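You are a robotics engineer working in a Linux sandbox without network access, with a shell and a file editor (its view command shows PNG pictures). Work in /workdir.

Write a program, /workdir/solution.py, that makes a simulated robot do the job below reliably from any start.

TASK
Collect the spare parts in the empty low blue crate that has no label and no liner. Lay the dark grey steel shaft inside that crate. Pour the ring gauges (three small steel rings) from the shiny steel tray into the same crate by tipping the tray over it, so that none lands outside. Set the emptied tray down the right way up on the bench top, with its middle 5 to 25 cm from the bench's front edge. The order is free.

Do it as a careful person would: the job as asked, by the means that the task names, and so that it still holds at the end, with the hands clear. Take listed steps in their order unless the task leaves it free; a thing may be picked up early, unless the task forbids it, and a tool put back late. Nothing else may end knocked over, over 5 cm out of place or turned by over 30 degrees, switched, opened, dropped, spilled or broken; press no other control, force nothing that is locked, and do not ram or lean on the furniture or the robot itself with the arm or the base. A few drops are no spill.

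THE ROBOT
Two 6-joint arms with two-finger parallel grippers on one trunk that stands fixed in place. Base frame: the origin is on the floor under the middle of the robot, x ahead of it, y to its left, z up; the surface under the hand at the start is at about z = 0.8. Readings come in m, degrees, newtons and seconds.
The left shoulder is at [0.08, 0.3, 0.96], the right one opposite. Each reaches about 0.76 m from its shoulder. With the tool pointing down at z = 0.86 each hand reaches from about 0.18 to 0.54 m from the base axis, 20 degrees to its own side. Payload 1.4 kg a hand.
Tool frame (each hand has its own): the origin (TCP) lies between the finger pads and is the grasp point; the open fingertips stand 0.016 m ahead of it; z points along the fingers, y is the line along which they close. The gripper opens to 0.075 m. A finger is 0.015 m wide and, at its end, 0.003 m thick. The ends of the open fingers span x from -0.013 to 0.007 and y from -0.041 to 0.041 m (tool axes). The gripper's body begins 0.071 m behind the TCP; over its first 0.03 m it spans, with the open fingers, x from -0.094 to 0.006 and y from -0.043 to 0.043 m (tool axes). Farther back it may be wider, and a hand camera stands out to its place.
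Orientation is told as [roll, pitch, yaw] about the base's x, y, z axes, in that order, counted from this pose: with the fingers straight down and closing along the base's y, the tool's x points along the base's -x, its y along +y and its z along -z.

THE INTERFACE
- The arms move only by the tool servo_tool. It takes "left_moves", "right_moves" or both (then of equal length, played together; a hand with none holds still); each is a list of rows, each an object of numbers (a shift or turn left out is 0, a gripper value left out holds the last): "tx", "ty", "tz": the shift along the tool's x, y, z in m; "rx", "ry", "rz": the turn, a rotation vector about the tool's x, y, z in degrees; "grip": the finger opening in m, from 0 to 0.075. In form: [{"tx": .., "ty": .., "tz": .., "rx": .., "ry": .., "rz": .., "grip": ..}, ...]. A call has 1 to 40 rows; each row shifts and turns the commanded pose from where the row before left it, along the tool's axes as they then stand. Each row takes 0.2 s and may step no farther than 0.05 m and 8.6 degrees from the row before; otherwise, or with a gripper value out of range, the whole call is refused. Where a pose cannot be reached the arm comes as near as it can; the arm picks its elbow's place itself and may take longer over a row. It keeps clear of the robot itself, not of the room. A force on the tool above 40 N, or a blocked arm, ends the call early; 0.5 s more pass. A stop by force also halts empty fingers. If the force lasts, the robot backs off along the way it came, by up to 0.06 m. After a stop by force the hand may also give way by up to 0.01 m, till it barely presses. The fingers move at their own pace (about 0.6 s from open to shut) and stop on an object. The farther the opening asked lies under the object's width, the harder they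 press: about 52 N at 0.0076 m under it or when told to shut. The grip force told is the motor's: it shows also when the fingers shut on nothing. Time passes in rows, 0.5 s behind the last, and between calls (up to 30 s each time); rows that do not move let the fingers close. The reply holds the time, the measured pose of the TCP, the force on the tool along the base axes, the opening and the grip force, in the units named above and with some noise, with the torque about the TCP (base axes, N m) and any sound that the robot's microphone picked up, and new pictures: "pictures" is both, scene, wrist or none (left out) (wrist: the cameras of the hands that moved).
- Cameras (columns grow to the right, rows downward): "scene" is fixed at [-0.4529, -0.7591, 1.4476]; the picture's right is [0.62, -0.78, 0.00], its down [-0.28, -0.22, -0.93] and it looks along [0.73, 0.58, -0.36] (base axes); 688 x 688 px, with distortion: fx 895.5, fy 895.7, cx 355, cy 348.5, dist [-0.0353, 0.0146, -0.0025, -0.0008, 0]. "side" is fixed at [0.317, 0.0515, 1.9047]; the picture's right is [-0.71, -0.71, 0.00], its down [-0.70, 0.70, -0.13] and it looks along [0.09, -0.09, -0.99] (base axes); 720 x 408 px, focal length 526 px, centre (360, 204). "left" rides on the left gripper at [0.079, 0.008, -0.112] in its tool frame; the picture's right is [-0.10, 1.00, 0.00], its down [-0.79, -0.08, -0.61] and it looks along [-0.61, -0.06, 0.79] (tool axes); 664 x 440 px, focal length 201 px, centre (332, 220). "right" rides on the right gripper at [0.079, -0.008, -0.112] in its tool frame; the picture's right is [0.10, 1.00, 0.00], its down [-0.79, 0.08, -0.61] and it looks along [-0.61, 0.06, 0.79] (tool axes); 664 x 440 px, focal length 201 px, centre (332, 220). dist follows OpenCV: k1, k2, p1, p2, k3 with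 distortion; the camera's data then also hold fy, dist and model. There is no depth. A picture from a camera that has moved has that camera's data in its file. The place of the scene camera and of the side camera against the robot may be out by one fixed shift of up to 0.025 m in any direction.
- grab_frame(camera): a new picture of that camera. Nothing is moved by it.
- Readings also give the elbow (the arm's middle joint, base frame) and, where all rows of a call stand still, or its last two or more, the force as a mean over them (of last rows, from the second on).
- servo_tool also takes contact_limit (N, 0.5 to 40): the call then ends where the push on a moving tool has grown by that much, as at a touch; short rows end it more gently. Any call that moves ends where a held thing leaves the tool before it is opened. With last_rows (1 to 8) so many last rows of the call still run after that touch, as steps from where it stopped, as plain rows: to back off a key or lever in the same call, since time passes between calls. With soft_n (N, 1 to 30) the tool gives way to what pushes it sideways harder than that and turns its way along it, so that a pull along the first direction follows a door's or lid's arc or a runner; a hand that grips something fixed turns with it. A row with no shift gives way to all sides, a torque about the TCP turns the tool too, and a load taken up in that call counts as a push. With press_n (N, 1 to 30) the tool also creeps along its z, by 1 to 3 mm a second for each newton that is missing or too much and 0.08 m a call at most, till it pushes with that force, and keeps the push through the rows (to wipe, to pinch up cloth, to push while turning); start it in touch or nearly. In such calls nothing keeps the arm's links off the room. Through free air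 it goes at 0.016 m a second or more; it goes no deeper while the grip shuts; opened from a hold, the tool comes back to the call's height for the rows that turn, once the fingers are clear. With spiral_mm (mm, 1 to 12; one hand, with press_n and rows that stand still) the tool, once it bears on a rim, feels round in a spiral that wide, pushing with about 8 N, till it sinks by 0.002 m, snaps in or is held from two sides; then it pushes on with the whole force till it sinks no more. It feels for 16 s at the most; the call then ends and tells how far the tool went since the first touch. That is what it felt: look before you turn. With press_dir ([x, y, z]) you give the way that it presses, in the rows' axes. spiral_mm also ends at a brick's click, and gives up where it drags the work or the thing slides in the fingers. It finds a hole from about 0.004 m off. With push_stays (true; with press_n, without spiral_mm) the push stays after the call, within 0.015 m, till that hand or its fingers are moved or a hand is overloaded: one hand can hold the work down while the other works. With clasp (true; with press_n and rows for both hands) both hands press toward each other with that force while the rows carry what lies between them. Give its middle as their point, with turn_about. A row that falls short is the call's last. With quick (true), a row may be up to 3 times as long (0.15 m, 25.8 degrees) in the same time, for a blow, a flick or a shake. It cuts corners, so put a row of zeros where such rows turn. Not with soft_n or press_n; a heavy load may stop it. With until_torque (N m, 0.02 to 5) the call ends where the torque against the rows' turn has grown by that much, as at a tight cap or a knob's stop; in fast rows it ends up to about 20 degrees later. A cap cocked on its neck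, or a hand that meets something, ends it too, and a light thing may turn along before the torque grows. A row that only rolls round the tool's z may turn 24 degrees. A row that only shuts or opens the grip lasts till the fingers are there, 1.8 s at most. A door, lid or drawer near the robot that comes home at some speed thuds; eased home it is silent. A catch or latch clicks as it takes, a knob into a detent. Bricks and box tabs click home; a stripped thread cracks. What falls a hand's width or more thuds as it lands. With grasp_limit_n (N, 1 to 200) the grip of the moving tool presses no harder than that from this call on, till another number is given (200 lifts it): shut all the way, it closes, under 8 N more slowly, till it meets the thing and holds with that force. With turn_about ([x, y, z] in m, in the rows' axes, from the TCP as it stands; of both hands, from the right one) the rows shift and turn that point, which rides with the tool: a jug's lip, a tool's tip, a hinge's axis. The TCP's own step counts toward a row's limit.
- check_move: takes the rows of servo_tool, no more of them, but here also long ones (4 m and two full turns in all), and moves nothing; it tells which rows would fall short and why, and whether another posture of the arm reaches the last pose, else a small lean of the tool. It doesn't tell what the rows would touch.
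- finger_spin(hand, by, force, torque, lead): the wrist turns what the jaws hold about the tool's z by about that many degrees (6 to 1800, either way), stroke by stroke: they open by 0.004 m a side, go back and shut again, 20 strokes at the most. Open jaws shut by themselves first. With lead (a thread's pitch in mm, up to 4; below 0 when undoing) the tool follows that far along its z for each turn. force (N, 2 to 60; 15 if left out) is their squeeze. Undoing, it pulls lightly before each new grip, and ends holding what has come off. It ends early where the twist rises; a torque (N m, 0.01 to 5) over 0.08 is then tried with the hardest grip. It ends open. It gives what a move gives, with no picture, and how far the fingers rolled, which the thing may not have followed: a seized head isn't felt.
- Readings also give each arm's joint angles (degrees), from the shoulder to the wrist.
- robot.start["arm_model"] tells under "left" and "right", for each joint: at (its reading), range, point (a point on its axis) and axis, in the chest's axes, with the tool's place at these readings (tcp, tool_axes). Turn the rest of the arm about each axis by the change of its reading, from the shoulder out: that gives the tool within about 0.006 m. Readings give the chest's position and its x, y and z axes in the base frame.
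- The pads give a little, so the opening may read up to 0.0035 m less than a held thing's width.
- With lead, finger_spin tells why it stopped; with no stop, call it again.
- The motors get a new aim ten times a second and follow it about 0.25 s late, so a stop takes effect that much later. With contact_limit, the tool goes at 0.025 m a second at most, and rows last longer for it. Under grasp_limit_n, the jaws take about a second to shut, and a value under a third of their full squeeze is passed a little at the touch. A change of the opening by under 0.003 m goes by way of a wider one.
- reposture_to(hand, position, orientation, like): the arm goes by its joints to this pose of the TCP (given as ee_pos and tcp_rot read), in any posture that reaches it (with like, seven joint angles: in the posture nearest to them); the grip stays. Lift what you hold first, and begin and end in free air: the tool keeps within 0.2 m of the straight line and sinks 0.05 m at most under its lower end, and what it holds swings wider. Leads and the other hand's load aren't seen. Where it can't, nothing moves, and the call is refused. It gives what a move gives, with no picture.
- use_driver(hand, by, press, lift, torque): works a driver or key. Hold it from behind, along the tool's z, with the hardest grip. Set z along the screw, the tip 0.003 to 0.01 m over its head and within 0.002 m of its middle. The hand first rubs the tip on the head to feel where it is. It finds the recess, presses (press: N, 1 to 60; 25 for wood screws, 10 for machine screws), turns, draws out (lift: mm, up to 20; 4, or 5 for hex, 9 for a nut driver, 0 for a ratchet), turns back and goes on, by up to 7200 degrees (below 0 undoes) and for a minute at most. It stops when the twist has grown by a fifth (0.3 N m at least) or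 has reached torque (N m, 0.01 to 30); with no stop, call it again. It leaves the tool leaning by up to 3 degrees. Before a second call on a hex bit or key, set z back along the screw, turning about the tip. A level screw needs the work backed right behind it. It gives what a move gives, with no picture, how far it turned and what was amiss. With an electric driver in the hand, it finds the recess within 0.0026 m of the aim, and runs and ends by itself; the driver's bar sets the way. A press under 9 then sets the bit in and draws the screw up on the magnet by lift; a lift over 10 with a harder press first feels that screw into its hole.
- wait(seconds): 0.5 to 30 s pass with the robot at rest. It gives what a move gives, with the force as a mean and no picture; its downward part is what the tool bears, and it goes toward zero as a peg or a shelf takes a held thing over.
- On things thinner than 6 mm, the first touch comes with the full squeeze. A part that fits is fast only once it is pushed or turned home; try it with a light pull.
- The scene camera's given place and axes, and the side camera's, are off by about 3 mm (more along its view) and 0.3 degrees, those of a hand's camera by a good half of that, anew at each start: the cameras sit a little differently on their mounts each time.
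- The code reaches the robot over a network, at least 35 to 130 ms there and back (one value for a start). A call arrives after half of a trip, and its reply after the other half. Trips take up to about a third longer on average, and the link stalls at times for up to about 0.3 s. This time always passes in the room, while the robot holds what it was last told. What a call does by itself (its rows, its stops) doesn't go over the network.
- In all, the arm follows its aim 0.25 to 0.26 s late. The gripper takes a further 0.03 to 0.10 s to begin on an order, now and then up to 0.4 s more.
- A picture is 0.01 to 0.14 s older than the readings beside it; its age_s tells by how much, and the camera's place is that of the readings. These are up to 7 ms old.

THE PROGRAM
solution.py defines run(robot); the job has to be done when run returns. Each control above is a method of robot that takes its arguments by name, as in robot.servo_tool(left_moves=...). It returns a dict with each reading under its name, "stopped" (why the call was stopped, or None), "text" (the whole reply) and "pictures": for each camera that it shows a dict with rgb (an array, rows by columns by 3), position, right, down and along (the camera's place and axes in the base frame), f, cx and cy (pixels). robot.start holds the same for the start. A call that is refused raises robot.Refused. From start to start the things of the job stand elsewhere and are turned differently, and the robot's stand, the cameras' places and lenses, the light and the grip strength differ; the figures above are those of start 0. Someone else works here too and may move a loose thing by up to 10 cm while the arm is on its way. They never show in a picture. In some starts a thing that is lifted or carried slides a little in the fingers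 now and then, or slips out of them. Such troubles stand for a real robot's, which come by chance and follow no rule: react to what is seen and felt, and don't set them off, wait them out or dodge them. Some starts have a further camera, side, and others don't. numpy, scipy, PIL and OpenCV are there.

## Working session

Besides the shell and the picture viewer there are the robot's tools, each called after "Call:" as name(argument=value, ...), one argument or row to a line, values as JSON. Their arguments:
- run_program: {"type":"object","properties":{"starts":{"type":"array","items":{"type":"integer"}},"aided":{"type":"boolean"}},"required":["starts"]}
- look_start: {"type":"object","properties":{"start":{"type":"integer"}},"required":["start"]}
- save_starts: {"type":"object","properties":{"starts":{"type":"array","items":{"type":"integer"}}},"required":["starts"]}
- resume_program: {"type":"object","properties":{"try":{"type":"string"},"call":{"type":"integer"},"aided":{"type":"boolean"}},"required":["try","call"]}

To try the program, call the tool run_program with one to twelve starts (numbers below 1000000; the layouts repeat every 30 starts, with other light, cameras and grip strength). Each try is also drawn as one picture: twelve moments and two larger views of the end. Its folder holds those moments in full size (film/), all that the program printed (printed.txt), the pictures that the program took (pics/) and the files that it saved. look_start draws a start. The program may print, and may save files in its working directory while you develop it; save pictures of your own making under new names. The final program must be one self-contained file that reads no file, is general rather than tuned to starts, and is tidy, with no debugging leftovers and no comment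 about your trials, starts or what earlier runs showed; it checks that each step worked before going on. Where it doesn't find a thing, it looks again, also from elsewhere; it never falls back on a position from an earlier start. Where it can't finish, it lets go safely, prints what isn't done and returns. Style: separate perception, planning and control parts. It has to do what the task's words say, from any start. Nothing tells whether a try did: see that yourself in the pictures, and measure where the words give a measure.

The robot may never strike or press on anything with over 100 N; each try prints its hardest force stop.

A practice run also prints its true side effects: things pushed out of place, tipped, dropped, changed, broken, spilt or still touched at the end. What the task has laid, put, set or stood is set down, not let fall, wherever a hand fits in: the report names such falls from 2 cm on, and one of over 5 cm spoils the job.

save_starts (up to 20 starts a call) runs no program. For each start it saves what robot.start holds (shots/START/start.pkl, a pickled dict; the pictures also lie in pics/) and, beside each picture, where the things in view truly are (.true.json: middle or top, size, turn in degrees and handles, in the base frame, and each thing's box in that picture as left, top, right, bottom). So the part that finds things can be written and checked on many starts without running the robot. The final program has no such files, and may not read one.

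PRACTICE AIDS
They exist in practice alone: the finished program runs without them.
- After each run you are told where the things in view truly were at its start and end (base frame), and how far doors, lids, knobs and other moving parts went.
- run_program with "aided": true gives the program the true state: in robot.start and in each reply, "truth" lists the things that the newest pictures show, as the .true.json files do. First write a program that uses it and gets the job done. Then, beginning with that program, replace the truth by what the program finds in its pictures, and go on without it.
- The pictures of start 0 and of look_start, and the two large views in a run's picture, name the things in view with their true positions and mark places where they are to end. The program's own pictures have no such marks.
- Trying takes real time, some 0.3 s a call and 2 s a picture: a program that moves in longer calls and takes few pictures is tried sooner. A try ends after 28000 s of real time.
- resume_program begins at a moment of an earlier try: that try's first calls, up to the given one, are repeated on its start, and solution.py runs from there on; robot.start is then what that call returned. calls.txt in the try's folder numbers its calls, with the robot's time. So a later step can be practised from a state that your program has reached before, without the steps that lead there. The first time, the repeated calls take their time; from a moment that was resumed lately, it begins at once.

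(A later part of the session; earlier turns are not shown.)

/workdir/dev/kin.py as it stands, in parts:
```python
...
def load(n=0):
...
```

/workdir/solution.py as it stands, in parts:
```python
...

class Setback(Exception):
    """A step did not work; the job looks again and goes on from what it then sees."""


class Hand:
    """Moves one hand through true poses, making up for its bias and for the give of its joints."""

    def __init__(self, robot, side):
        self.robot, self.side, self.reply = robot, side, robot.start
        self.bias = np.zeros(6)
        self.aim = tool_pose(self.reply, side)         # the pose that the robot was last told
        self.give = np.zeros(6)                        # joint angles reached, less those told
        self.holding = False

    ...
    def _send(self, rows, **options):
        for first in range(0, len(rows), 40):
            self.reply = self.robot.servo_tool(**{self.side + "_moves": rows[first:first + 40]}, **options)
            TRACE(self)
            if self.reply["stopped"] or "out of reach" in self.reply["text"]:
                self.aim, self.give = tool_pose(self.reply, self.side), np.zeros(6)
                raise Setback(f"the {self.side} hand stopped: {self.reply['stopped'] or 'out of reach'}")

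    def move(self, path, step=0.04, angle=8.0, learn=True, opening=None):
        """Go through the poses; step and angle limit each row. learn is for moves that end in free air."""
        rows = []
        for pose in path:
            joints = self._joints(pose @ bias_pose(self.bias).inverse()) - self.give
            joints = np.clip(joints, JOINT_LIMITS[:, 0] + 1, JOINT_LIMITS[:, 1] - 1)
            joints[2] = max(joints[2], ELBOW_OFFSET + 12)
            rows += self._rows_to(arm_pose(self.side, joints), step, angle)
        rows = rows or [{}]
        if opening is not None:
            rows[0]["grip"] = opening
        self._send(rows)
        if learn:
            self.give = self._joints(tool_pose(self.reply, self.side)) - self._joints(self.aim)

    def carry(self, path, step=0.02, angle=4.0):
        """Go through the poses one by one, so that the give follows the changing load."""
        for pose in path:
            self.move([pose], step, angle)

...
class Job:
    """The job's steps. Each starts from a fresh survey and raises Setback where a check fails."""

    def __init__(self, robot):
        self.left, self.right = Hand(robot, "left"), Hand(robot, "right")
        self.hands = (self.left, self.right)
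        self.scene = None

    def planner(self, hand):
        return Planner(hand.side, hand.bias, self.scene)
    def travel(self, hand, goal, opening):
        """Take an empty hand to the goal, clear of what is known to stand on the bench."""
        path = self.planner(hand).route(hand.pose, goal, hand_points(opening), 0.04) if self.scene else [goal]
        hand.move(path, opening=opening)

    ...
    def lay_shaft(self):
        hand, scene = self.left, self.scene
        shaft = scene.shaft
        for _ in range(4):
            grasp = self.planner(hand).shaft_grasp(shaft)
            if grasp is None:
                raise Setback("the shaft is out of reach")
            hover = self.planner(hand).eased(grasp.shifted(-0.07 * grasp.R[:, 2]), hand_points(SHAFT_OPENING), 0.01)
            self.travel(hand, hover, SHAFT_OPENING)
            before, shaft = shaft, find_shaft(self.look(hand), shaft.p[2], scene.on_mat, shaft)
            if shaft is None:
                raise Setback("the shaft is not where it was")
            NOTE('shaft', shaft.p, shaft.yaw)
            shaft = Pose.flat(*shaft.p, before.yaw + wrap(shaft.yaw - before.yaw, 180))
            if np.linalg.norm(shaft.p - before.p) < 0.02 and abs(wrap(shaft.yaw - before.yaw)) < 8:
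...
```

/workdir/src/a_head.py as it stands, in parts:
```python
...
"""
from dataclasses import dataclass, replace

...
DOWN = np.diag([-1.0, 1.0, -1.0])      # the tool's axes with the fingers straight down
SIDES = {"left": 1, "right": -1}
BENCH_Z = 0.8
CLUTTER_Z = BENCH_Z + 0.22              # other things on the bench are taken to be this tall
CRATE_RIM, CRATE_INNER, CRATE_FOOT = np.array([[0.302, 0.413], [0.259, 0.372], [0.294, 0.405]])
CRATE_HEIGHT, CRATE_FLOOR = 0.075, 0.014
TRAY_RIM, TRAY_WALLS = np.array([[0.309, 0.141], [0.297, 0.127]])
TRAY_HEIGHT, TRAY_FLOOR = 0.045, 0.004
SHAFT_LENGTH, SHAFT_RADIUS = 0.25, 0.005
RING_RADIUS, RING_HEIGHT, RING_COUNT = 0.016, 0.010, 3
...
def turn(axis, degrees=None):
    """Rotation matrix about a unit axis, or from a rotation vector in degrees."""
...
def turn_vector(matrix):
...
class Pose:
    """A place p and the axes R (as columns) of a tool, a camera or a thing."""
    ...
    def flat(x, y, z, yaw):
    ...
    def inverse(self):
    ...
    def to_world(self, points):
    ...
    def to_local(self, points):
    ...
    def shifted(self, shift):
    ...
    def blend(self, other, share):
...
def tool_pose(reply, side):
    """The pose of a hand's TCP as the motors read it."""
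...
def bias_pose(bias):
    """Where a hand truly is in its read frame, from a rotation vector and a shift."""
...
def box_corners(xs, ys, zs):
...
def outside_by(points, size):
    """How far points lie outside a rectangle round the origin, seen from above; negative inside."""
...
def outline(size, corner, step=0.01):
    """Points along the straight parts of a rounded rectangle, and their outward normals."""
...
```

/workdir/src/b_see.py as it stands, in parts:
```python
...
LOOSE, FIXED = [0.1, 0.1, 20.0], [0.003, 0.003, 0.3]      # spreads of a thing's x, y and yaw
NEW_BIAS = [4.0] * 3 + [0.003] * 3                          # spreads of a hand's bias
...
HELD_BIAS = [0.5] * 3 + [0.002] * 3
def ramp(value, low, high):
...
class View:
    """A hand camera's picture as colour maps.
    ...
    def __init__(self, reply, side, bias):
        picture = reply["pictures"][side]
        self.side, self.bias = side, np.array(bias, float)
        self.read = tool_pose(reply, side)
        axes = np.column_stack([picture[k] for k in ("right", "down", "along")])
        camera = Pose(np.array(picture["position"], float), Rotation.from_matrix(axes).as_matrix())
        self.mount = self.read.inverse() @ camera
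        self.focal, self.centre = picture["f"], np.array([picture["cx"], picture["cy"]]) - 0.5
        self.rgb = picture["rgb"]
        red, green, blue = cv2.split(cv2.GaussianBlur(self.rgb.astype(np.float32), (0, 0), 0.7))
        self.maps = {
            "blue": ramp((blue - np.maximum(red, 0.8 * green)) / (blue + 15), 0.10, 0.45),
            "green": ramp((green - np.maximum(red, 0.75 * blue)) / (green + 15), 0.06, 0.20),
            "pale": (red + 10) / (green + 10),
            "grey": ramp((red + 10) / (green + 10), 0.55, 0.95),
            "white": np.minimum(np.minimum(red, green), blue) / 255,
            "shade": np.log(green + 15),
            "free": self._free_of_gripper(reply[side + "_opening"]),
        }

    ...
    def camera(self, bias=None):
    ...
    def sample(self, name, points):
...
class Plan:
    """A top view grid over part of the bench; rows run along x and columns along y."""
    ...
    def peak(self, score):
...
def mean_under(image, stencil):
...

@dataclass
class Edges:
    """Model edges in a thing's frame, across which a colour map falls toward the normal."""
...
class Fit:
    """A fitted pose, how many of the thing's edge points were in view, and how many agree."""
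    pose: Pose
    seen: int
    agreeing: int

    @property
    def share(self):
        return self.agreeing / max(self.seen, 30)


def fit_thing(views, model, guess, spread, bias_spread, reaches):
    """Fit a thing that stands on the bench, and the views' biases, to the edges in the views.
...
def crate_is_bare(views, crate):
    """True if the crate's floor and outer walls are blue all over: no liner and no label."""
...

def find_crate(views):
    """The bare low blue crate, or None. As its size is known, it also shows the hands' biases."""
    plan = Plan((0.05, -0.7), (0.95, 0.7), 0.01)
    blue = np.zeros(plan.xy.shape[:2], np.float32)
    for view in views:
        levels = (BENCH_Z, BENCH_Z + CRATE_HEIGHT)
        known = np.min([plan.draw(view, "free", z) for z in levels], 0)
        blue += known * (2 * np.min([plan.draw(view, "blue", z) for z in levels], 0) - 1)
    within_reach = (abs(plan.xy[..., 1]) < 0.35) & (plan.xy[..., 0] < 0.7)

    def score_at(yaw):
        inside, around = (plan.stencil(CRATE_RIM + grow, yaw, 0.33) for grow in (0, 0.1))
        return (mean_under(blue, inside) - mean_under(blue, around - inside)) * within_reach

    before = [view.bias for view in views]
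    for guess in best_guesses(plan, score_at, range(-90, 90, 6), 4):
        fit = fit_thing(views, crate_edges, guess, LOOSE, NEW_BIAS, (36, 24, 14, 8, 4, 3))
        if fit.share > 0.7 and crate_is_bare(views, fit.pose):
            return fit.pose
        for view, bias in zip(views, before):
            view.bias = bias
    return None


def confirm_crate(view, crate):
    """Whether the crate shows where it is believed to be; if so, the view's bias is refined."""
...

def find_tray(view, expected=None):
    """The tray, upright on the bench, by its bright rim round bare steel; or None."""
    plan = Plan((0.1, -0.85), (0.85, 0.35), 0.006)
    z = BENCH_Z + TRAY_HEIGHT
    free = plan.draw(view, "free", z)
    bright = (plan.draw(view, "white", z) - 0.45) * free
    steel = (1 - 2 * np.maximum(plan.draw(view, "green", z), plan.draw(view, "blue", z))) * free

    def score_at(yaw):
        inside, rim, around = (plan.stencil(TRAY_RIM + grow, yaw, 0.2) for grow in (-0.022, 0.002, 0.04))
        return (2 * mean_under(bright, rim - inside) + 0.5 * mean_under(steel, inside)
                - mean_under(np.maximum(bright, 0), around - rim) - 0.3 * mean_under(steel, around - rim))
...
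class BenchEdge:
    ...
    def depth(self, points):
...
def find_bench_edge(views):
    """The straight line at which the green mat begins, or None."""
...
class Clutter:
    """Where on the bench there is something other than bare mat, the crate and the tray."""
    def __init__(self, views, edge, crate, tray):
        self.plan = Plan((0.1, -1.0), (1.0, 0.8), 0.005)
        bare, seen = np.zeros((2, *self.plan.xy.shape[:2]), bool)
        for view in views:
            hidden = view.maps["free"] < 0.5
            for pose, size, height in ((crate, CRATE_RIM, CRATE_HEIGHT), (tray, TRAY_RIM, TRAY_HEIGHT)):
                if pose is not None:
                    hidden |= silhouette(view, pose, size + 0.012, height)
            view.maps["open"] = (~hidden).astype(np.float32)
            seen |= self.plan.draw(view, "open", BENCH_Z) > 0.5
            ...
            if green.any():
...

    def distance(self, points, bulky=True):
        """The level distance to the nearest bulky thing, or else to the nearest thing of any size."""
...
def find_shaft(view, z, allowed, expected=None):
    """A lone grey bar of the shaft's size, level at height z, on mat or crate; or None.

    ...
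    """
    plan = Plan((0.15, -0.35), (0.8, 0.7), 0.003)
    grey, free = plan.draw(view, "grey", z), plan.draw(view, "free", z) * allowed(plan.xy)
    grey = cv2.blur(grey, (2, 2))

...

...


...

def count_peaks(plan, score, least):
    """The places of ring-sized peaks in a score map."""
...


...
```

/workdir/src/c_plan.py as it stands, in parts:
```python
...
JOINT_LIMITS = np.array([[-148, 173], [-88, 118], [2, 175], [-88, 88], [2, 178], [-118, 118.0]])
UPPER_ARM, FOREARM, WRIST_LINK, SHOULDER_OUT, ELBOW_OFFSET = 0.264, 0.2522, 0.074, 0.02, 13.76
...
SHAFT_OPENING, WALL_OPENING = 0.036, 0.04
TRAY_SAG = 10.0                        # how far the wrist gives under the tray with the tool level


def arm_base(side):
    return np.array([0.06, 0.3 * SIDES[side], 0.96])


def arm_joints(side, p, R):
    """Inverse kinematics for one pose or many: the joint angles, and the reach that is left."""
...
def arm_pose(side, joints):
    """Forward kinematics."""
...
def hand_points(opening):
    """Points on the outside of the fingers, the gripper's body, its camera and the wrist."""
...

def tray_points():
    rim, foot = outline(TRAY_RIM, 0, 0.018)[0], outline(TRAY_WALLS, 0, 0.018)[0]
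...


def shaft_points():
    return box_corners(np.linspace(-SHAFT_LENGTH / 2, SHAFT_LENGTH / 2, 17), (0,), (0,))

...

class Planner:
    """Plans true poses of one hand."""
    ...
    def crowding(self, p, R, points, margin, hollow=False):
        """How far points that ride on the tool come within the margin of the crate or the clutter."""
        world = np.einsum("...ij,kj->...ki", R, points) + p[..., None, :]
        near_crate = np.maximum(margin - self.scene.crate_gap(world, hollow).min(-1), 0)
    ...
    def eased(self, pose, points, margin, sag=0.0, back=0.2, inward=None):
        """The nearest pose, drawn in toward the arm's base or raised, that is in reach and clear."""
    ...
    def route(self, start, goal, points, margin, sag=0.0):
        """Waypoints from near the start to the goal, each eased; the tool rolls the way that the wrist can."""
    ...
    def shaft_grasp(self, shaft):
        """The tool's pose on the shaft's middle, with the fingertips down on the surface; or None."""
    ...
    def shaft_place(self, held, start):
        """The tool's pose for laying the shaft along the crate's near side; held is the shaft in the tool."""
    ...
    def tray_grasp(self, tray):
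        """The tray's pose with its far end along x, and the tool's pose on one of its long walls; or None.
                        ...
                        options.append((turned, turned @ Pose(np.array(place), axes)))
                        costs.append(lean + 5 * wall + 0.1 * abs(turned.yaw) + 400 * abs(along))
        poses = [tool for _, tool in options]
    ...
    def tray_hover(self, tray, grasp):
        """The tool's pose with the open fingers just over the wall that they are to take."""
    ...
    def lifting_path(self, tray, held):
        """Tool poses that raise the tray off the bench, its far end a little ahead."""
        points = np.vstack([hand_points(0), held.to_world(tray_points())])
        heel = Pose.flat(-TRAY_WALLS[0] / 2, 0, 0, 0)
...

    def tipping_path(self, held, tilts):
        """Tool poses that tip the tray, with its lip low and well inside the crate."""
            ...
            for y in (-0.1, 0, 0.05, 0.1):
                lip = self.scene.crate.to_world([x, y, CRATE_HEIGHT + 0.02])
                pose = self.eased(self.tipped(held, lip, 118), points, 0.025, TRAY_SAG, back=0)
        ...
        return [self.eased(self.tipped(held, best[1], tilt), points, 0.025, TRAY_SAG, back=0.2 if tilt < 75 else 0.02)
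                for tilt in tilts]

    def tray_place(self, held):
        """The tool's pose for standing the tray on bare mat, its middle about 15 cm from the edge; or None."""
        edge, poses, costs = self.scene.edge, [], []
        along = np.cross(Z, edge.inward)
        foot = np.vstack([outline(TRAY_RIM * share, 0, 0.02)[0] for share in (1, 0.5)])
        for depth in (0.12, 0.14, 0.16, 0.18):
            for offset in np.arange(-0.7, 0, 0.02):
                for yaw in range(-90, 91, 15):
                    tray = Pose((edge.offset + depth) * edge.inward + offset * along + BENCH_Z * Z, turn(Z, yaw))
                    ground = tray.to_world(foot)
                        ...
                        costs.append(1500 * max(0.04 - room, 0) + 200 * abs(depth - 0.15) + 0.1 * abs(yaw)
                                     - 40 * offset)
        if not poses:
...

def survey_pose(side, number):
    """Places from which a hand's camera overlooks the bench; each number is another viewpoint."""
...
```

View /workdir/v/a.png

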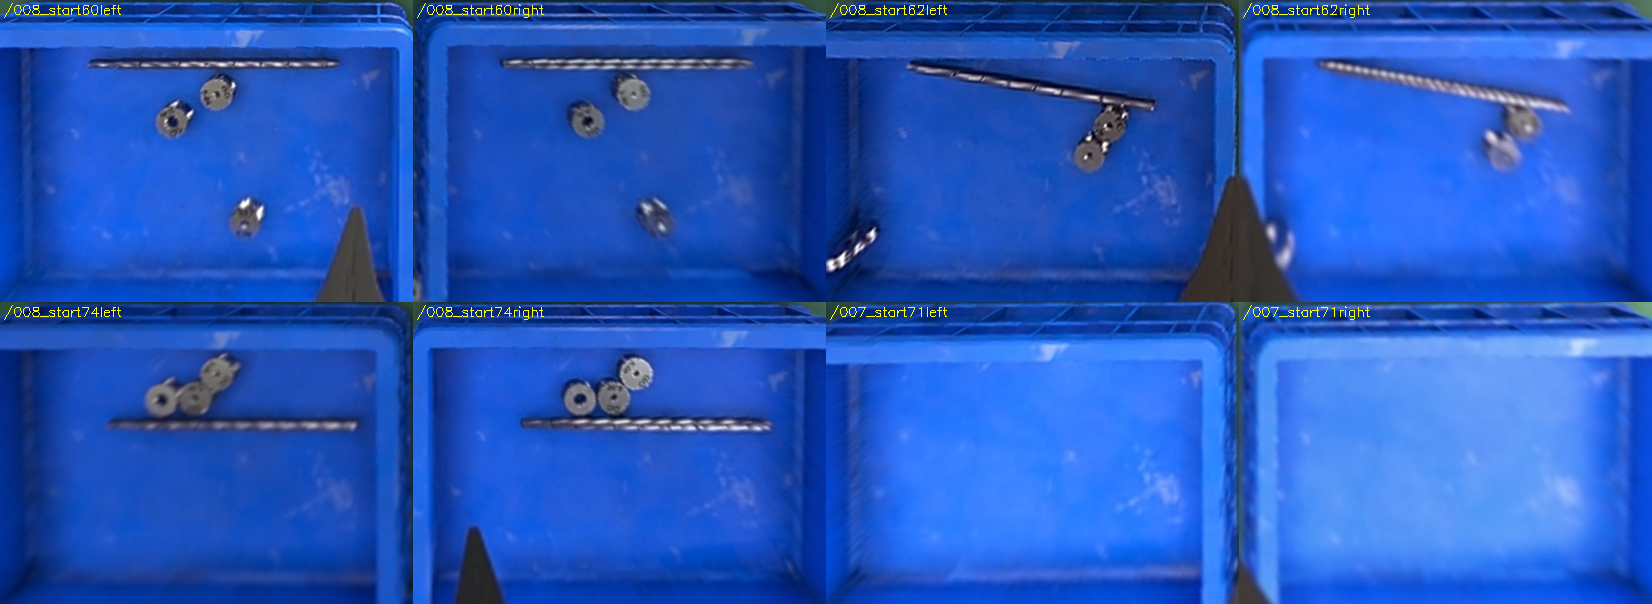

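```bash
cd /workdir; cp -r src /tmp/src_008; python3 - <<'E'
import re
b=open('src/b_see.py').read()
# mirrored search areas
b=b.replace("""    plan = Plan((0.1, -0.85), (0.85, 0.35), 0.006)
""","""    middle = 0.25 * SIDES[view.side]
    plan = Plan((0.1, middle - 0.6), (0.85, middle + 0.6), 0.006)
""")
b=b.replace("""    plan = Plan((0.15, -0.35), (0.8, 0.7), 0.003)
""","""    middle = 0.175 * SIDES[view.side]
    plan = Plan((0.15, middle - 0.525), (0.8, middle + 0.525), 0.003)
""")
b=b.replace("self.plan = Plan((0.1, -1.0), (1.0, 0.8), 0.005)","self.plan = Plan((0.1, -0.95), (1.0, 0.95), 0.005)")
b=b.replace('''def find_crate(views):
    """The bare low blue crate, or None. As its size is known, it also shows the hands' biases."""''','''def find_crate(views, bias_spread=NEW_BIAS, least=0.7):
    """The bare low blue crate, or None. As its size is known, it also shows the hands' biases."""''')
b=b.replace('''        fit = fit_thing(views, crate_edges, guess, LOOSE, NEW_BIAS, (36, 24, 14, 8, 4, 3))
        if fit.share > 0.7 and crate_is_bare(views, fit.pose):''','''        fit = fit_thing(views, crate_edges, guess, LOOSE, bias_spread, (36, 24, 14, 8, 4, 3))
        if fit.share > least and crate_is_bare(views, fit.pose):''')
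b=b.replace('''def find_tray(view, expected=None):''','''def refind_crate(view, crate):
    """The crate in a view whose bias is known, though an arm may hide part of it; or None."""
    fit = fit_thing([view], crate_edges, crate, LOOSE, HELD_BIAS, (10, 6, 3))
    return fit.pose if fit.share > 0.55 else find_crate([view], HELD_BIAS, 0.55)


def find_tray(view, expected=None):''')
b=b[:b.index('def count_peaks')]+'''def count_discs(plan, marks, least):
    """How many ring-sized patches the maps of marks hold between them."""
    ticks = np.arange(-8, 9) * plan.step
    disc = (np.hypot(*np.meshgrid(ticks, ticks)) < RING_RADIUS - 0.001).astype(np.float32)
    for count in range(RING_COUNT):
        score, place = plan.peak(np.max([mean_under(mark, disc) for mark in marks], 0))
        if score < least:
            return count
        marks = [mark * (np.linalg.norm(plan.xy - place, axis=-1) > RING_RADIUS + 0.005) for mark in marks]
    return RING_COUNT


def rings_in_crate(views, crate, shaft):
    """The number of grey discs on the crate's blue floor."""
    plan = Plan(-CRATE_INNER / 2, CRATE_INNER / 2, 0.002)
    points = crate.to_world(np.dstack([plan.xy, np.full(plan.xy.shape[:2], CRATE_FLOOR + 0.008)]))
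    clear = 1 if shaft is None else outside_by(shaft.to_local(points), (SHAFT_LENGTH + 0.02, 0.018)) > 0
    marks = [ramp(view.sample("pale", points), 0.75, 0.95) * view.sample("free", points) * clear for view in views]
    return count_discs(plan, marks, 0.36)


def rings_in_tray(views, tray):
    """The number of rings on the tray's smooth floor, told by their dark bores, marks and sides."""
    plan = Plan(-TRAY_WALLS / 2, TRAY_WALLS / 2, 0.002)
    local = np.dstack([plan.xy, np.full(plan.xy.shape[:2], TRAY_FLOOR + 0.006)])
    points, marks = tray.to_world(local), []
    for view in views:
        shade, eye = view.sample("shade", points), tray.to_local(view.camera().p)
        spots = np.min([cv2.morphologyEx(shade, cv2.MORPH_BLACKHAT, np.ones(bar)) for bar in ((13, 1), (1, 13))], 0)
        at_rim = local + (eye - local) * (TRAY_HEIGHT - local[..., 2:]) / (eye[2] - local[..., 2:])
        clear = (outside_by(local, TRAY_WALLS) < -0.008) & (outside_by(at_rim, TRAY_WALLS) < -0.005)
        marks.append(spots * clear * view.sample("free", points))
    return count_discs(plan, marks, 0.065)


def first(findings):
    return next((finding for finding in findings if finding is not None), None)


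def side_of(pose):
    return "left" if pose.p[1] > 0 else "right"


class Scene:
    """What one look round has shown of the bench; further views fill in what is still missing."""

    def __init__(self):
        self.views = []
        self.crate = self.edge = self.clutter = self.tray = self.shaft = None
        self.rings_poured = self.rings_left = 0

    def add(self, left, right):
        """Take in a view of each hand, if the two show the crate and the bench's edge."""
        crate = find_crate([left, right])
        edge = crate and (self.edge or find_bench_edge([left, right]))
        if edge is None:
            return
        self.crate, self.edge = crate, edge
        self.views += [left, right]
        self.tray = self.tray or first(find_tray(view) for view in (right, left))
        self.clutter = Clutter(self.views, edge, crate, self.tray)
        self.shaft = self.shaft or first(self.shaft_in(view) for view in (left, right))
        self.rings_poured = rings_in_crate(self.views, crate, self.shaft)
        if self.tray:
            self.rings_left = rings_in_tray([view for view in self.views if view.side == side_of(self.tray)], self.tray)

    def shaft_in(self, view, expected=None):
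        grounds = ((CRATE_FLOOR, self.in_crate), (0.0, self.on_mat))
        return first(find_shaft(view, BENCH_Z + ground + SHAFT_RADIUS, allowed, expected) for ground, allowed in grounds)

    @property
    def complete(self):
        return bool(self.tray and self.shaft) and self.rings_poured + self.rings_left >= RING_COUNT

    def _from_crate(self, points):
        return (points[..., :2] - self.crate.p[:2]) @ self.crate.R[:2, :2]

    def in_crate(self, points, slack=0.0):
        return outside_by(self._from_crate(points), CRATE_INNER) < slack

    def on_mat(self, points):
        return ((self.edge.depth(points) > 0.004) & (outside_by(self._from_crate(points), CRATE_RIM) > -0.015)
                & (self.clutter.distance(points) > 0))

    def crate_gap(self, points, hollow):
        local = self.crate.to_local(points)
        gap = np.maximum(outside_by(local, CRATE_RIM), local[..., 2] - CRATE_HEIGHT)
        return np.maximum(gap, -outside_by(local, CRATE_INNER)) if hollow else gap

    def clutter_gap(self, points):
        return np.maximum(self.clutter.distance(points), points[..., 2] - CLUTTER_Z)


'''
open('src/b_see.py','w').write(b)

c=open('src/c_plan.py').read()
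c=c[:c.index('@dataclass\nclass Scene:')]+c[c.index('class Planner:'):]
c=c.replace("costs.append(lean + 5 * wall +","costs.append(lean - 5 * wall * SIDES[self.side] +")
c=c.replace("lip = self.scene.crate.to_world([x, y, CRATE_HEIGHT + 0.02])","lip = self.scene.crate.to_world([x, -y * SIDES[self.side], CRATE_HEIGHT + 0.02])")
c=c.replace("along = np.cross(Z, edge.inward)\n","outward = np.cross(Z, edge.inward) * SIDES[self.side]\n")
c=c.replace("for offset in np.arange(-0.7, 0, 0.02):","for offset in np.arange(0.02, 0.71, 0.02):")
c=c.replace("offset * along + BENCH_Z","offset * outward + BENCH_Z").replace("- 40 * offset)","+ 40 * offset)")
c=c[:c.index('def survey_pose')]+'''def survey_pose(side, viewpoint):
    """A tool pose from which the hand's camera overlooks the bench."""
    x, y, z, lean, yaw = viewpoint
    return Pose(np.array([x, y * SIDES[side], z]), turn(Z, yaw * SIDES[side]) @ turn(Y, -lean) @ DOWN)


'''
c=c.replace('''TRAY_SAG = 10.0 ''','''TILTS = (30, 45, 60, 72, 84, 94, 102, 108, 114, 120, 125)
VIEWPOINTS = ((0.32, 0.21, 1.05, 16, 0), (0.44, 0.15, 1.0, 2, 0), (0.31, 0.38, 1.05, 16, -12))   # x, y, z, lean, yaw
TRAY_SAG = 10.0 ''')
c=c.replace("def tipping_path(self, held, tilts):","def tipping_path(self, held):").replace("for tilt in tilts]","for tilt in TILTS]")
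open('src/c_plan.py','w').write(c)

a=open('src/a_head.py').read()
a=a.replace("from dataclasses import dataclass, replace","from collections import Counter\nfrom contextlib import suppress\nfrom dataclasses import dataclass")
a=a.replace('''    @property
    def yaw(self):''','''    def facing_like(self, other):
        """The same pose of a thing whose two ends are alike, turned to point the other pose's way."""
        return self if self.R[:, 0] @ other.R[:, 0] > 0 else self @ Pose.flat(0, 0, 0, 180)

    def near(self, other, distance, angle):
        return (np.linalg.norm(self.p - other.p) < distance
                and np.linalg.norm(turn_vector(self.R.T @ other.R)) < angle)

    @property
    def yaw(self):''')
open('src/a_head.py','w').write(a)
E
cat > src/d_ctl.py <<'E'
# ======================================================================================
# Control
# ======================================================================================

class Setback(Exception):
    """A step did not work; the job looks again and goes on from what it then sees."""


def required(finding, complaint):
    if finding is None:
        raise Setback(complaint)
    return finding


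class Hand:
    """Moves one hand through true poses, making up for its bias and for the give of its joints."""

    def __init__(self, robot, side):
        self.robot, self.side, self.reply = robot, side, robot.start
        self.bias = np.zeros(6)
        self.aim = tool_pose(self.reply, side)         # the pose that the robot was last told
        self.give = np.zeros(6)                        # joint angles reached, less those told
        self.trail = []                                # the poses passed since a thing was taken

    @property
    def pose(self):
        return tool_pose(self.reply, self.side) @ bias_pose(self.bias)

    @property
    def opening(self):
        return self.reply[self.side + "_opening"]

    def _joints(self, pose):
        return arm_joints(self.side, pose.p, pose.R)[0]

    def _rows_to(self, aim, step, angle):
        start = self.aim
        count = max(np.linalg.norm(aim.p - start.p) / step, np.linalg.norm(turn_vector(start.R.T @ aim.R)) / angle)
        rows, count = [], int(np.ceil(count - 1e-6))
        for k in range(count):
            move = start.blend(aim, k / count).inverse() @ start.blend(aim, (k + 1) / count)
            rows.append(dict(zip(("tx", "ty", "tz", "rx", "ry", "rz"), map(float, [*move.p, *turn_vector(move.R)]))))
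        self.aim = aim
        return rows

    def _send(self, rows, **options):
        for begin in range(0, len(rows), 40):
            self.reply = self.robot.servo_tool(**{self.side + "_moves": rows[begin:begin + 40]}, **options)
            if self.reply["stopped"] or "out of reach" in self.reply["text"]:
                self.aim, self.give = tool_pose(self.reply, self.side), np.zeros(6)
                raise Setback(f"the {self.side} hand stopped: {self.reply['stopped'] or 'out of reach'}")
            if self.trail and self.opening < 0.001:
                raise Setback(f"the {self.side} hand has lost what it held")

    def move(self, path, step=0.04, angle=8.0, learn=True, opening=None):
        """Go through the poses; step and angle limit each row. learn is for moves that end in free air."""
        rows = []
        for pose in path:
            joints = self._joints(pose @ bias_pose(self.bias).inverse()) - self.give
            joints = np.clip(joints, JOINT_LIMITS[:, 0] + 1, JOINT_LIMITS[:, 1] - 1)
            joints[2] = max(joints[2], ELBOW_OFFSET + 12)
            rows += self._rows_to(arm_pose(self.side, joints), step, angle)
        rows = rows or [{}]
        if opening is not None:
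            rows[0]["grip"] = opening
        self._send(rows)
        if learn:
            self.give = self._joints(tool_pose(self.reply, self.side)) - self._joints(self.aim)

    def carry(self, path, step=0.02, angle=4.0):
        """Go through the poses one by one, so that the give follows the changing load."""
        for pose in path:
            self.move([pose], step, angle)
            self.trail.append(pose)

    def settle(self, pose, within=0.004):
        for _ in range(3):
            if np.linalg.norm(self.pose.p - pose.p) < within:
                break
            self.move([pose], 0.015, 4.0)

    def take(self, thinnest, thickest, name):
        """Shut the fingers, and check by their opening that they hold the named thing."""
        self._send([{"grip": 0.0}, {}, {}])
        if not thinnest < self.opening < thickest:
            raise Setback(f"the fingers missed the {name}")
        self.trail = [self.pose]

    def touch_down(self, place, depth):
        """Lower the held thing until it bears on what is under it, which must be at the place's height."""
        self.move([place.shifted(-depth * Z)], 0.006, learn=False)
        if self.pose.p[2] > place.p[2] + 0.018:
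            raise Setback(f"what the {self.side} hand holds rests too high")

    def release(self, opening):
        self.trail = []
        self._send([{"grip": opening}, {}, {}])

    def put_back(self):
        """Take what is still held back the way it came, and let go of it there."""
        trail, self.trail = self.trail, []
        if self.opening < 0.001:
            return
        for pose in trail[:0:-1]:
            with suppress(Setback):
                self.move([pose], 0.02, 4.0)
        with suppress(Setback):
            if trail:
                self.give = np.zeros(6)
                self.move([trail[0].shifted(-0.005 * Z)], 0.006, learn=False)
        with suppress(Setback):
            self.release(min(max(self.opening + 0.01, SHAFT_OPENING), 0.075))

    def look(self):
        self._send([{}], pictures="wrist")
        return View(self.reply, self.side, self.bias)


E
cat > src/e_job.py <<'E'
class Job:
    """The job's steps. Each starts from a fresh survey and raises Setback where a check fails."""

    def __init__(self, robot):
        self.hands = {side: Hand(robot, side) for side in SIDES}
        self.scene = None
        self.shaft_laid = self.tray_tipped = self.tray_stood = False

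    # ---- looking and getting about

    def planner(self, hand):
        return Planner(hand.side, hand.bias, self.scene)

    def travel(self, hand, goal, opening):
        """Take an empty hand to the goal, clear of what is known to stand on the bench."""
        path = self.planner(hand).route(hand.pose, goal, hand_points(opening), 0.04) if self.scene else [goal]
        hand.move(path, opening=opening)

    def withdraw(self, hand):
        """Raise an empty hand from among the things on the bench."""
        if hand.pose.p[2] < BENCH_Z + 0.13:
            goal = Pose(np.r_[hand.pose.p[:2], BENCH_Z + 0.14], hand.pose.R)
            hand.move([self.planner(hand).eased(goal, hand_points(hand.opening), 0.01)], 0.02)

    def look(self, hand):
        """A view whose camera pose is corrected by the crate, where the crate shows."""
        view = hand.look()
        if confirm_crate(view, self.scene.crate):
            hand.bias = view.bias
        return view

    def survey(self):
        """Look over the bench afresh, from further viewpoints as long as something is not found."""
        scene = Scene()
        for viewpoint in VIEWPOINTS:
            for hand in self.hands.values():
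                self.withdraw(hand)
                self.travel(hand, survey_pose(hand.side, viewpoint), 0.0)
            views = {side: hand.look() for side, hand in self.hands.items()}
            scene.add(**views)
            for side, hand in self.hands.items():
                hand.bias = views[side].bias
            self.scene = scene if scene.crate else self.scene
            if scene.complete:
                return
        required(scene.crate, "the empty blue crate is not found")

    def crate_has_moved(self, busy):
        """Have the free hand check the crate's place, and keep the new one if it has changed."""
        watcher = next(hand for hand in self.hands.values() if hand is not busy)
        crate = required(refind_crate(watcher.look(), self.scene.crate), "the crate is out of sight")
        if crate.near(self.scene.crate, 0.015, 4):
            return False
        self.scene.crate = crate
        return True

    # ---- the shaft

    def take_shaft(self, hand):
        """Grip the shaft at its middle and lift it; returns its pose in the tool."""
        shaft = self.scene.shaft
        for _ in range(ATTEMPTS):
            planner = self.planner(hand)
            grasp = required(planner.shaft_grasp(shaft), "the shaft is out of reach")
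            held = grasp.inverse() @ shaft
            hover = planner.eased(grasp.shifted(-0.07 * grasp.R[:, 2]), hand_points(SHAFT_OPENING), 0.01)
            self.travel(hand, hover, SHAFT_OPENING)
            before, shaft = shaft, required(self.scene.shaft_in(self.look(hand), shaft), "the shaft has gone")
            shaft = shaft.facing_like(before)
            if shaft.near(before, 0.02, 8):
                break
        else:
            raise Setback("the shaft does not stay in place")
        grasp = shaft @ held.inverse()
        near = grasp.shifted(-0.025 * grasp.R[:, 2])
        hand.move([near], 0.015)
        hand.settle(near)
        hand.move([grasp.shifted(-0.004 * Z)], 0.008, learn=False)
        hand.take(0.005, 0.013, "shaft")
        hand.carry([near, planner.eased(hover.shifted(0.025 * Z), loaded_points(held, SHAFT_POINTS), 0.025)])
        return held

    def lay_shaft(self):
        hand = self.hands[side_of(required(self.scene.shaft, "the shaft is not found"))]
        self.shaft_laid = False
        held = self.take_shaft(hand)
        points = loaded_points(held, SHAFT_POINTS)
        for _ in range(ATTEMPTS):
            planner = self.planner(hand)
            place = required(planner.shaft_place(held, hand.pose), "the crate is out of reach")
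            above = planner.eased(place.shifted(0.085 * Z), points, 0.025)
            hand.carry(planner.route(hand.pose, above, points, 0.03), 0.025, 6)
            if not self.crate_has_moved(hand):
                break
        else:
            raise Setback("the crate does not stay in place")
        self.look(hand)
        near = place.shifted(0.02 * Z)
        hand.carry([near], 0.015)
        hand.settle(near)
        hand.touch_down(place, 0.012)
        hand.release(0.03)
        self.shaft_laid = True
        hand.move([near, above], 0.02)

    # ---- the tray

    def take_tray(self, hand):
        """Grip the tray by a long wall and lift it; returns its pose in the tool."""
        tray = self.scene.tray
        for _ in range(ATTEMPTS):
            planner = self.planner(hand)
            before, grasp = required(planner.tray_grasp(tray), "the tray is out of reach")
            held = grasp.inverse() @ before
            self.travel(hand, planner.tray_hover(before, grasp), WALL_OPENING)
            tray = required(find_tray(self.look(hand), before), "the tray has gone").facing_like(before)
            if tray.near(before, 0.012, 5):
                break
        else:
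            raise Setback("the tray does not stay in place")
        grasp = tray @ held.inverse()
        hand.move([grasp.shifted(0.02 * Z)], 0.015)
        hand.move([grasp], 0.008)
        hand.settle(grasp, 0.003)
        hand.take(0.001, 0.007, "tray")
        self.tray_stood = False
        lift = self.planner(hand).lifting_path(tray, held)
        hand.carry([lift[0].shifted(0.012 * Z)], 0.008)
        hand.carry(lift[1:], 0.012, 3)
        hand.look()
        return held

    def tip_tray(self, hand, held):
        """Tip the held tray over the crate until it is well past upright, and back."""
        for _ in range(ATTEMPTS):
            planner = self.planner(hand)
            tipping = planner.tipping_path(held)
            hand.carry(planner.route(hand.pose, tipping[0], loaded_points(held, TRAY_POINTS), 0.03, TRAY_SAG))
            if not self.crate_has_moved(hand):
                break
        else:
            raise Setback("the crate does not stay in place")
        hand.look()
        hand.carry(tipping[1:])
        hand.look()
        self.tray_tipped = (hand.pose @ held).R[2, 2] < np.cos(np.radians(TILTS[-3]))
        hand.carry(tipping[-2::-2], 0.03, 6)

    def set_tray_down(self, hand, held):
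        planner = self.planner(hand)
        place = required(planner.tray_place(held), "there is no room for the tray")
        lowering = planner.lifting_path(place @ held, held)[::-1]
        hand.carry(planner.route(hand.pose, lowering[0], loaded_points(held, TRAY_POINTS), 0.03, TRAY_SAG), 0.03, 6)
        hand.look()
        hand.carry(lowering[1:], 0.015)
        hand.give = np.zeros(6)
        hand.touch_down(place, 0.008)
        hand.release(WALL_OPENING)
        self.tray_stood = True
        hand.move([place.shifted(0.02 * Z), planner.tray_hover(place @ held, place)], 0.02)

    def pour_rings(self):
        hand = self.hands[side_of(required(self.scene.tray, "the tray is not found"))]
        held = self.take_tray(hand)
        self.tip_tray(hand, held)
        self.set_tray_down(hand, held)

    def stand_tray(self):
        hand = self.hands[side_of(required(self.scene.tray, "the tray is not found"))]
        self.set_tray_down(hand, self.take_tray(hand))

    # ---- the whole

    def open_points(self):
        """What the last survey shows as not done, each with the step that can do it, if there is one."""
        scene, points = self.scene, {}
        inside = scene.shaft and scene.in_crate(scene.shaft.to_world(SHAFT_POINTS), 0.02).all()
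        if not (inside and self.shaft_laid):
            points["the shaft is not laid in the crate"] = self.lay_shaft
        if scene.rings_poured < RING_COUNT:
            unpoured = scene.rings_left or not self.tray_tipped
            points[f"{scene.rings_poured} of {RING_COUNT} rings show in the crate"] = unpoured and self.pour_rings
        if not (scene.tray and self.tray_stood and 0.065 < scene.edge.depth(scene.tray.p) < 0.235):
            points["the tray is not set down by the bench's front edge"] = self.stand_tray
        return points

    def work(self):
        """Survey and take the next open step, until none is left; returns what is not done."""
        attempts, undone = Counter(), ["the things of the job are not found"]
        while attempts[self.survey] < ATTEMPTS:
            step = self.survey
            try:
                step()
                undone = self.open_points()
                step = first(step for step in undone.values() if step and attempts[step] < ATTEMPTS)
                if step is None:
                    break
                step()
            except Setback as setback:
                print(f"Setback: {setback}.")
                for hand in self.hands.values():
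                    hand.put_back()
            attempts[step] += 1
        return list(undone)


def run(robot):
    undone = Job(robot).work()
    print("Not done: " + "; ".join(undone) + "." if undone else "The job is done.")
E
python3 - <<'E'
import re
c=open('/workdir/src/c_plan.py').read()
i,j=c.index('def tray_points():'),c.index('class Planner:')
c=c[:i]+'''def loaded_points(held, points):
    """Points on the shut hand and on the thing that it holds."""
    return np.vstack([hand_points(0.005), held.to_world(points)])


'''+c[j:]
c=c.replace('''def arm_base(side):''','''def arm_base(side):''',1)
c=c.replace("TILTS = (","""SHAFT_POINTS = box_corners(np.linspace(-SHAFT_LENGTH / 2, SHAFT_LENGTH / 2, 17), (0,), (0,))
TRAY_POINTS = np.vstack([outline(size, 0, 0.018)[0] + share * TRAY_HEIGHT * Z
                         for size, share in ((TRAY_RIM, 1), (TRAY_WALLS, 0.5), (TRAY_WALLS, 0))])
TILTS = (""")
c=c.replace("np.vstack([hand_points(0), held.to_world(tray_points())])","loaded_points(held, TRAY_POINTS)").replace("shaft_points()","SHAFT_POINTS")
c=c.replace('''        world = np.einsum(''','''        if self.scene is None:
            return 0.0
        world = np.einsum(''')
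open('/workdir/src/c_plan.py','w').write(c)
d=open('/workdir/src/d_ctl.py').read()
d=d.replace("class Setback(Exception):","ATTEMPTS = 4\n\n\nclass Setback(Exception):",1)
open('/workdir/src/d_ctl.py','w').write(d)
E
cat > dev/trace.py <<'E'


import pickle, functools
LOG=[]
np.set_printoptions(precision=3,suppress=True,linewidth=170)
def TRACE(h):
    L=h.reply;n=h.side;p=tool_pose(L,n)
    extra=[l for l in L['text'].split('\n') if not l.startswith(('left_','right_','chest','time_s','left joints','right joints')) and 'picture' not in l[:12]]
    open('trace.txt','a').write(f"t={L['time_s']:.1f} {n[0]} p={h.pose.p.round(3)} z={h.pose.R[:,2].round(2)} lag={((p.p-h.aim.p)*1e3).round().astype(int)} F={L[n+'_ft_force']} op={L[n+'_opening']} q={[round(a) for i,a in enumerate(L[n+'_joint angles']) if i!=2]} {L['stopped'] or ''} {' | '.join(extra)[:200]}\n")
    if L.get('pictures'): LOG.append((n,h.bias.copy(),L,STACK[-1],dict(STATE))); pickle.dump(LOG,open('log.pkl','wb'))
def NOTE(*a): open('trace.txt','a').write('# '+' '.join(map(str,a))+'\n')
STACK=['']; STATE={}
def SHOW(o):
    if isinstance(o,Pose): return f"{o.p.round(3)}/{o.yaw:.1f}"
    if isinstance(o,tuple): return '('+','.join(map(SHOW,o))+')'
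    return str(o)
_send0=Hand._send
class _Spy:
    def __init__(s,robot,hand): s.r,s.h=robot,hand; s.start=robot.start
    def servo_tool(s,**k):
        s.h.reply=s.r.servo_tool(**k); TRACE(s.h); return s.h.reply
_init0=Hand.__init__
def _init(self,robot,side): _init0(self,robot,side); self.robot=_Spy(robot,self)
Hand.__init__=_init
def _wrap(owner,name,after=None,push=False):
    f=owner[name] if isinstance(owner,dict) else getattr(owner,name)
    @functools.wraps(f)
    def g(*a,**k):
        if push: NOTE('>>',name); STACK.append(name)
        try: r=f(*a,**k)
        except Setback as e:
            if push: NOTE('SETBACK in',name,e)
            raise
        finally:
            if push: STACK.pop()
        if after: after(r,*a)
        return r
    owner.__setitem__(name,g) if isinstance(owner,dict) else setattr(owner,name,g)
for _n in ('survey','take_shaft','lay_shaft','tip_tray','set_tray_down'): _wrap(Job,_n,push=True)
_wrap(Job,'take_tray',lambda r,*a:STATE.update(held=(r.p,r.R)),push=True)
_wrap(Hand,'put_back',push=True)
_wrap(Scene,'add',lambda r,s,*a:(NOTE('scene crate',SHOW(s.crate),'tray',SHOW(s.tray),'shaft',SHOW(s.shaft),'rings',s.rings_poured,s.rings_left,'bias',[v.bias[:3].round(1) for v in s.views[-2:]]),s.crate and STATE.update(crate=(s.crate.p,s.crate.R))))
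_wrap(Scene,'shaft_in',lambda r,*a:len(a)>2 and NOTE('shaft',SHOW(r)))
_wrap(globals(),'find_tray',lambda r,*a:len(a)>1 and NOTE('tray',SHOW(r)))
_wrap(globals(),'refind_crate',lambda r,*a:NOTE('crate',SHOW(r)))
_wrap(globals(),'confirm_crate',lambda r,*a:r or NOTE('crate not confirmed'))
for _n in ('shaft_grasp','shaft_place','tray_grasp'): _wrap(Planner,_n,lambda r,*a,_n=_n:NOTE(_n,SHOW(r)))
_wrap(Planner,'tray_place',lambda r,s,h:NOTE('tray_place',SHOW(r),r and SHOW(r@h)))
E
cat > build.sh <<'E'
cd /workdir; if [ "$1" = final ]; then cat src/[a-e]_*.py > solution.py; else cat src/[a-e]_*.py dev/trace.py $1 > solution.py; fi; python3 -m py_compile solution.py
E
sed -i 's/\[a-d\]_/[a-e]_/' dev/pv.py; sh build.sh
cat > dev/s7.py <<'E'
from pv import *
for f in sorted(glob.glob('/workdir/runs/00[78]*/log.pkl')):
    log=pickle.load(open(f,'rb'))
    V=[View(r,n,np.zeros(6)) for n,b,r,*_ in (log[-2:] if '008' in f else log[:2])]
    t=time.time();s=Scene(); s.add(*V); t=time.time()-t
    print(f[-20:-8],s.shaft.p,s.tray.p,s.rings_poured,s.rings_left,round(t,1),'| other side:',s.shaft_in(V[1]) and s.shaft_in(V[1]).p,find_tray(V[0]) and find_tray(V[0]).p)
    if '008' in f:
        n,b,r=[l for l in log if l[0]=='left'][-2]
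        v=View(r,n,b); fit=fit_thing([v], crate_edges, s.crate, LOOSE, HELD_BIAS, (10, 6, 3)); print('   refind',fit.pose.p-s.crate.p,fit.share)
E
cd dev; python3 s7.py
```

```text
/007_start60 [0.445 0.325 0.805] [ 0.465 -0.271  0.8  ] 0 3 4.7 | other side: None None
/007_start62 [0.474 0.39  0.805] [ 0.514 -0.317  0.8  ] 0 3 4.8 | other side: None None
/007_start66 [0.531 0.424 0.805] [ 0.472 -0.269  0.8  ] 0 3 4.8 | other side: None None
/007_start69 [0.377 0.241 0.805] [ 0.419 -0.368  0.8  ] 0 3 5.0 | other side: None None
/007_start71 [0.509 0.34  0.805] [ 0.512 -0.32   0.8  ] 0 3 4.9 | other side: None None
/007_start74 [0.427 0.187 0.805] [ 0.465 -0.369  0.8  ] 0 3 5.1 | other side: None None
/007_start77 [0.405 0.308 0.805] [ 0.467 -0.368  0.8  ] 0 3 4.8 | other side: None None
/007_start78 [0.431 0.393 0.805] [ 0.418 -0.269  0.8  ] 0 3 5.1 | other side: None None
/008_start60 [0.385 0.056 0.819] [ 0.44  -0.389  0.8  ] 3 0 3.7 | other side: [0.384 0.063 0.819] None
   refind [ 0.    -0.001  0.   ] 0.8706467661691543
/008_start62 [ 0.458 -0.002  0.819] [ 0.493 -0.42   0.8  ] 3 0 3.9 | other side: [0.458 0.004 0.819] None
   refind [0.    0.002 0.   ] 0.9941860465116279
/008_start74 [ 0.444 -0.026  0.819] [ 0.445 -0.481  0.8  ] 3 0 4.0 | other side: [ 0.444 -0.02   0.819] None
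   refind [ 0.    -0.003  0.   ] 0.9777777777777777
```

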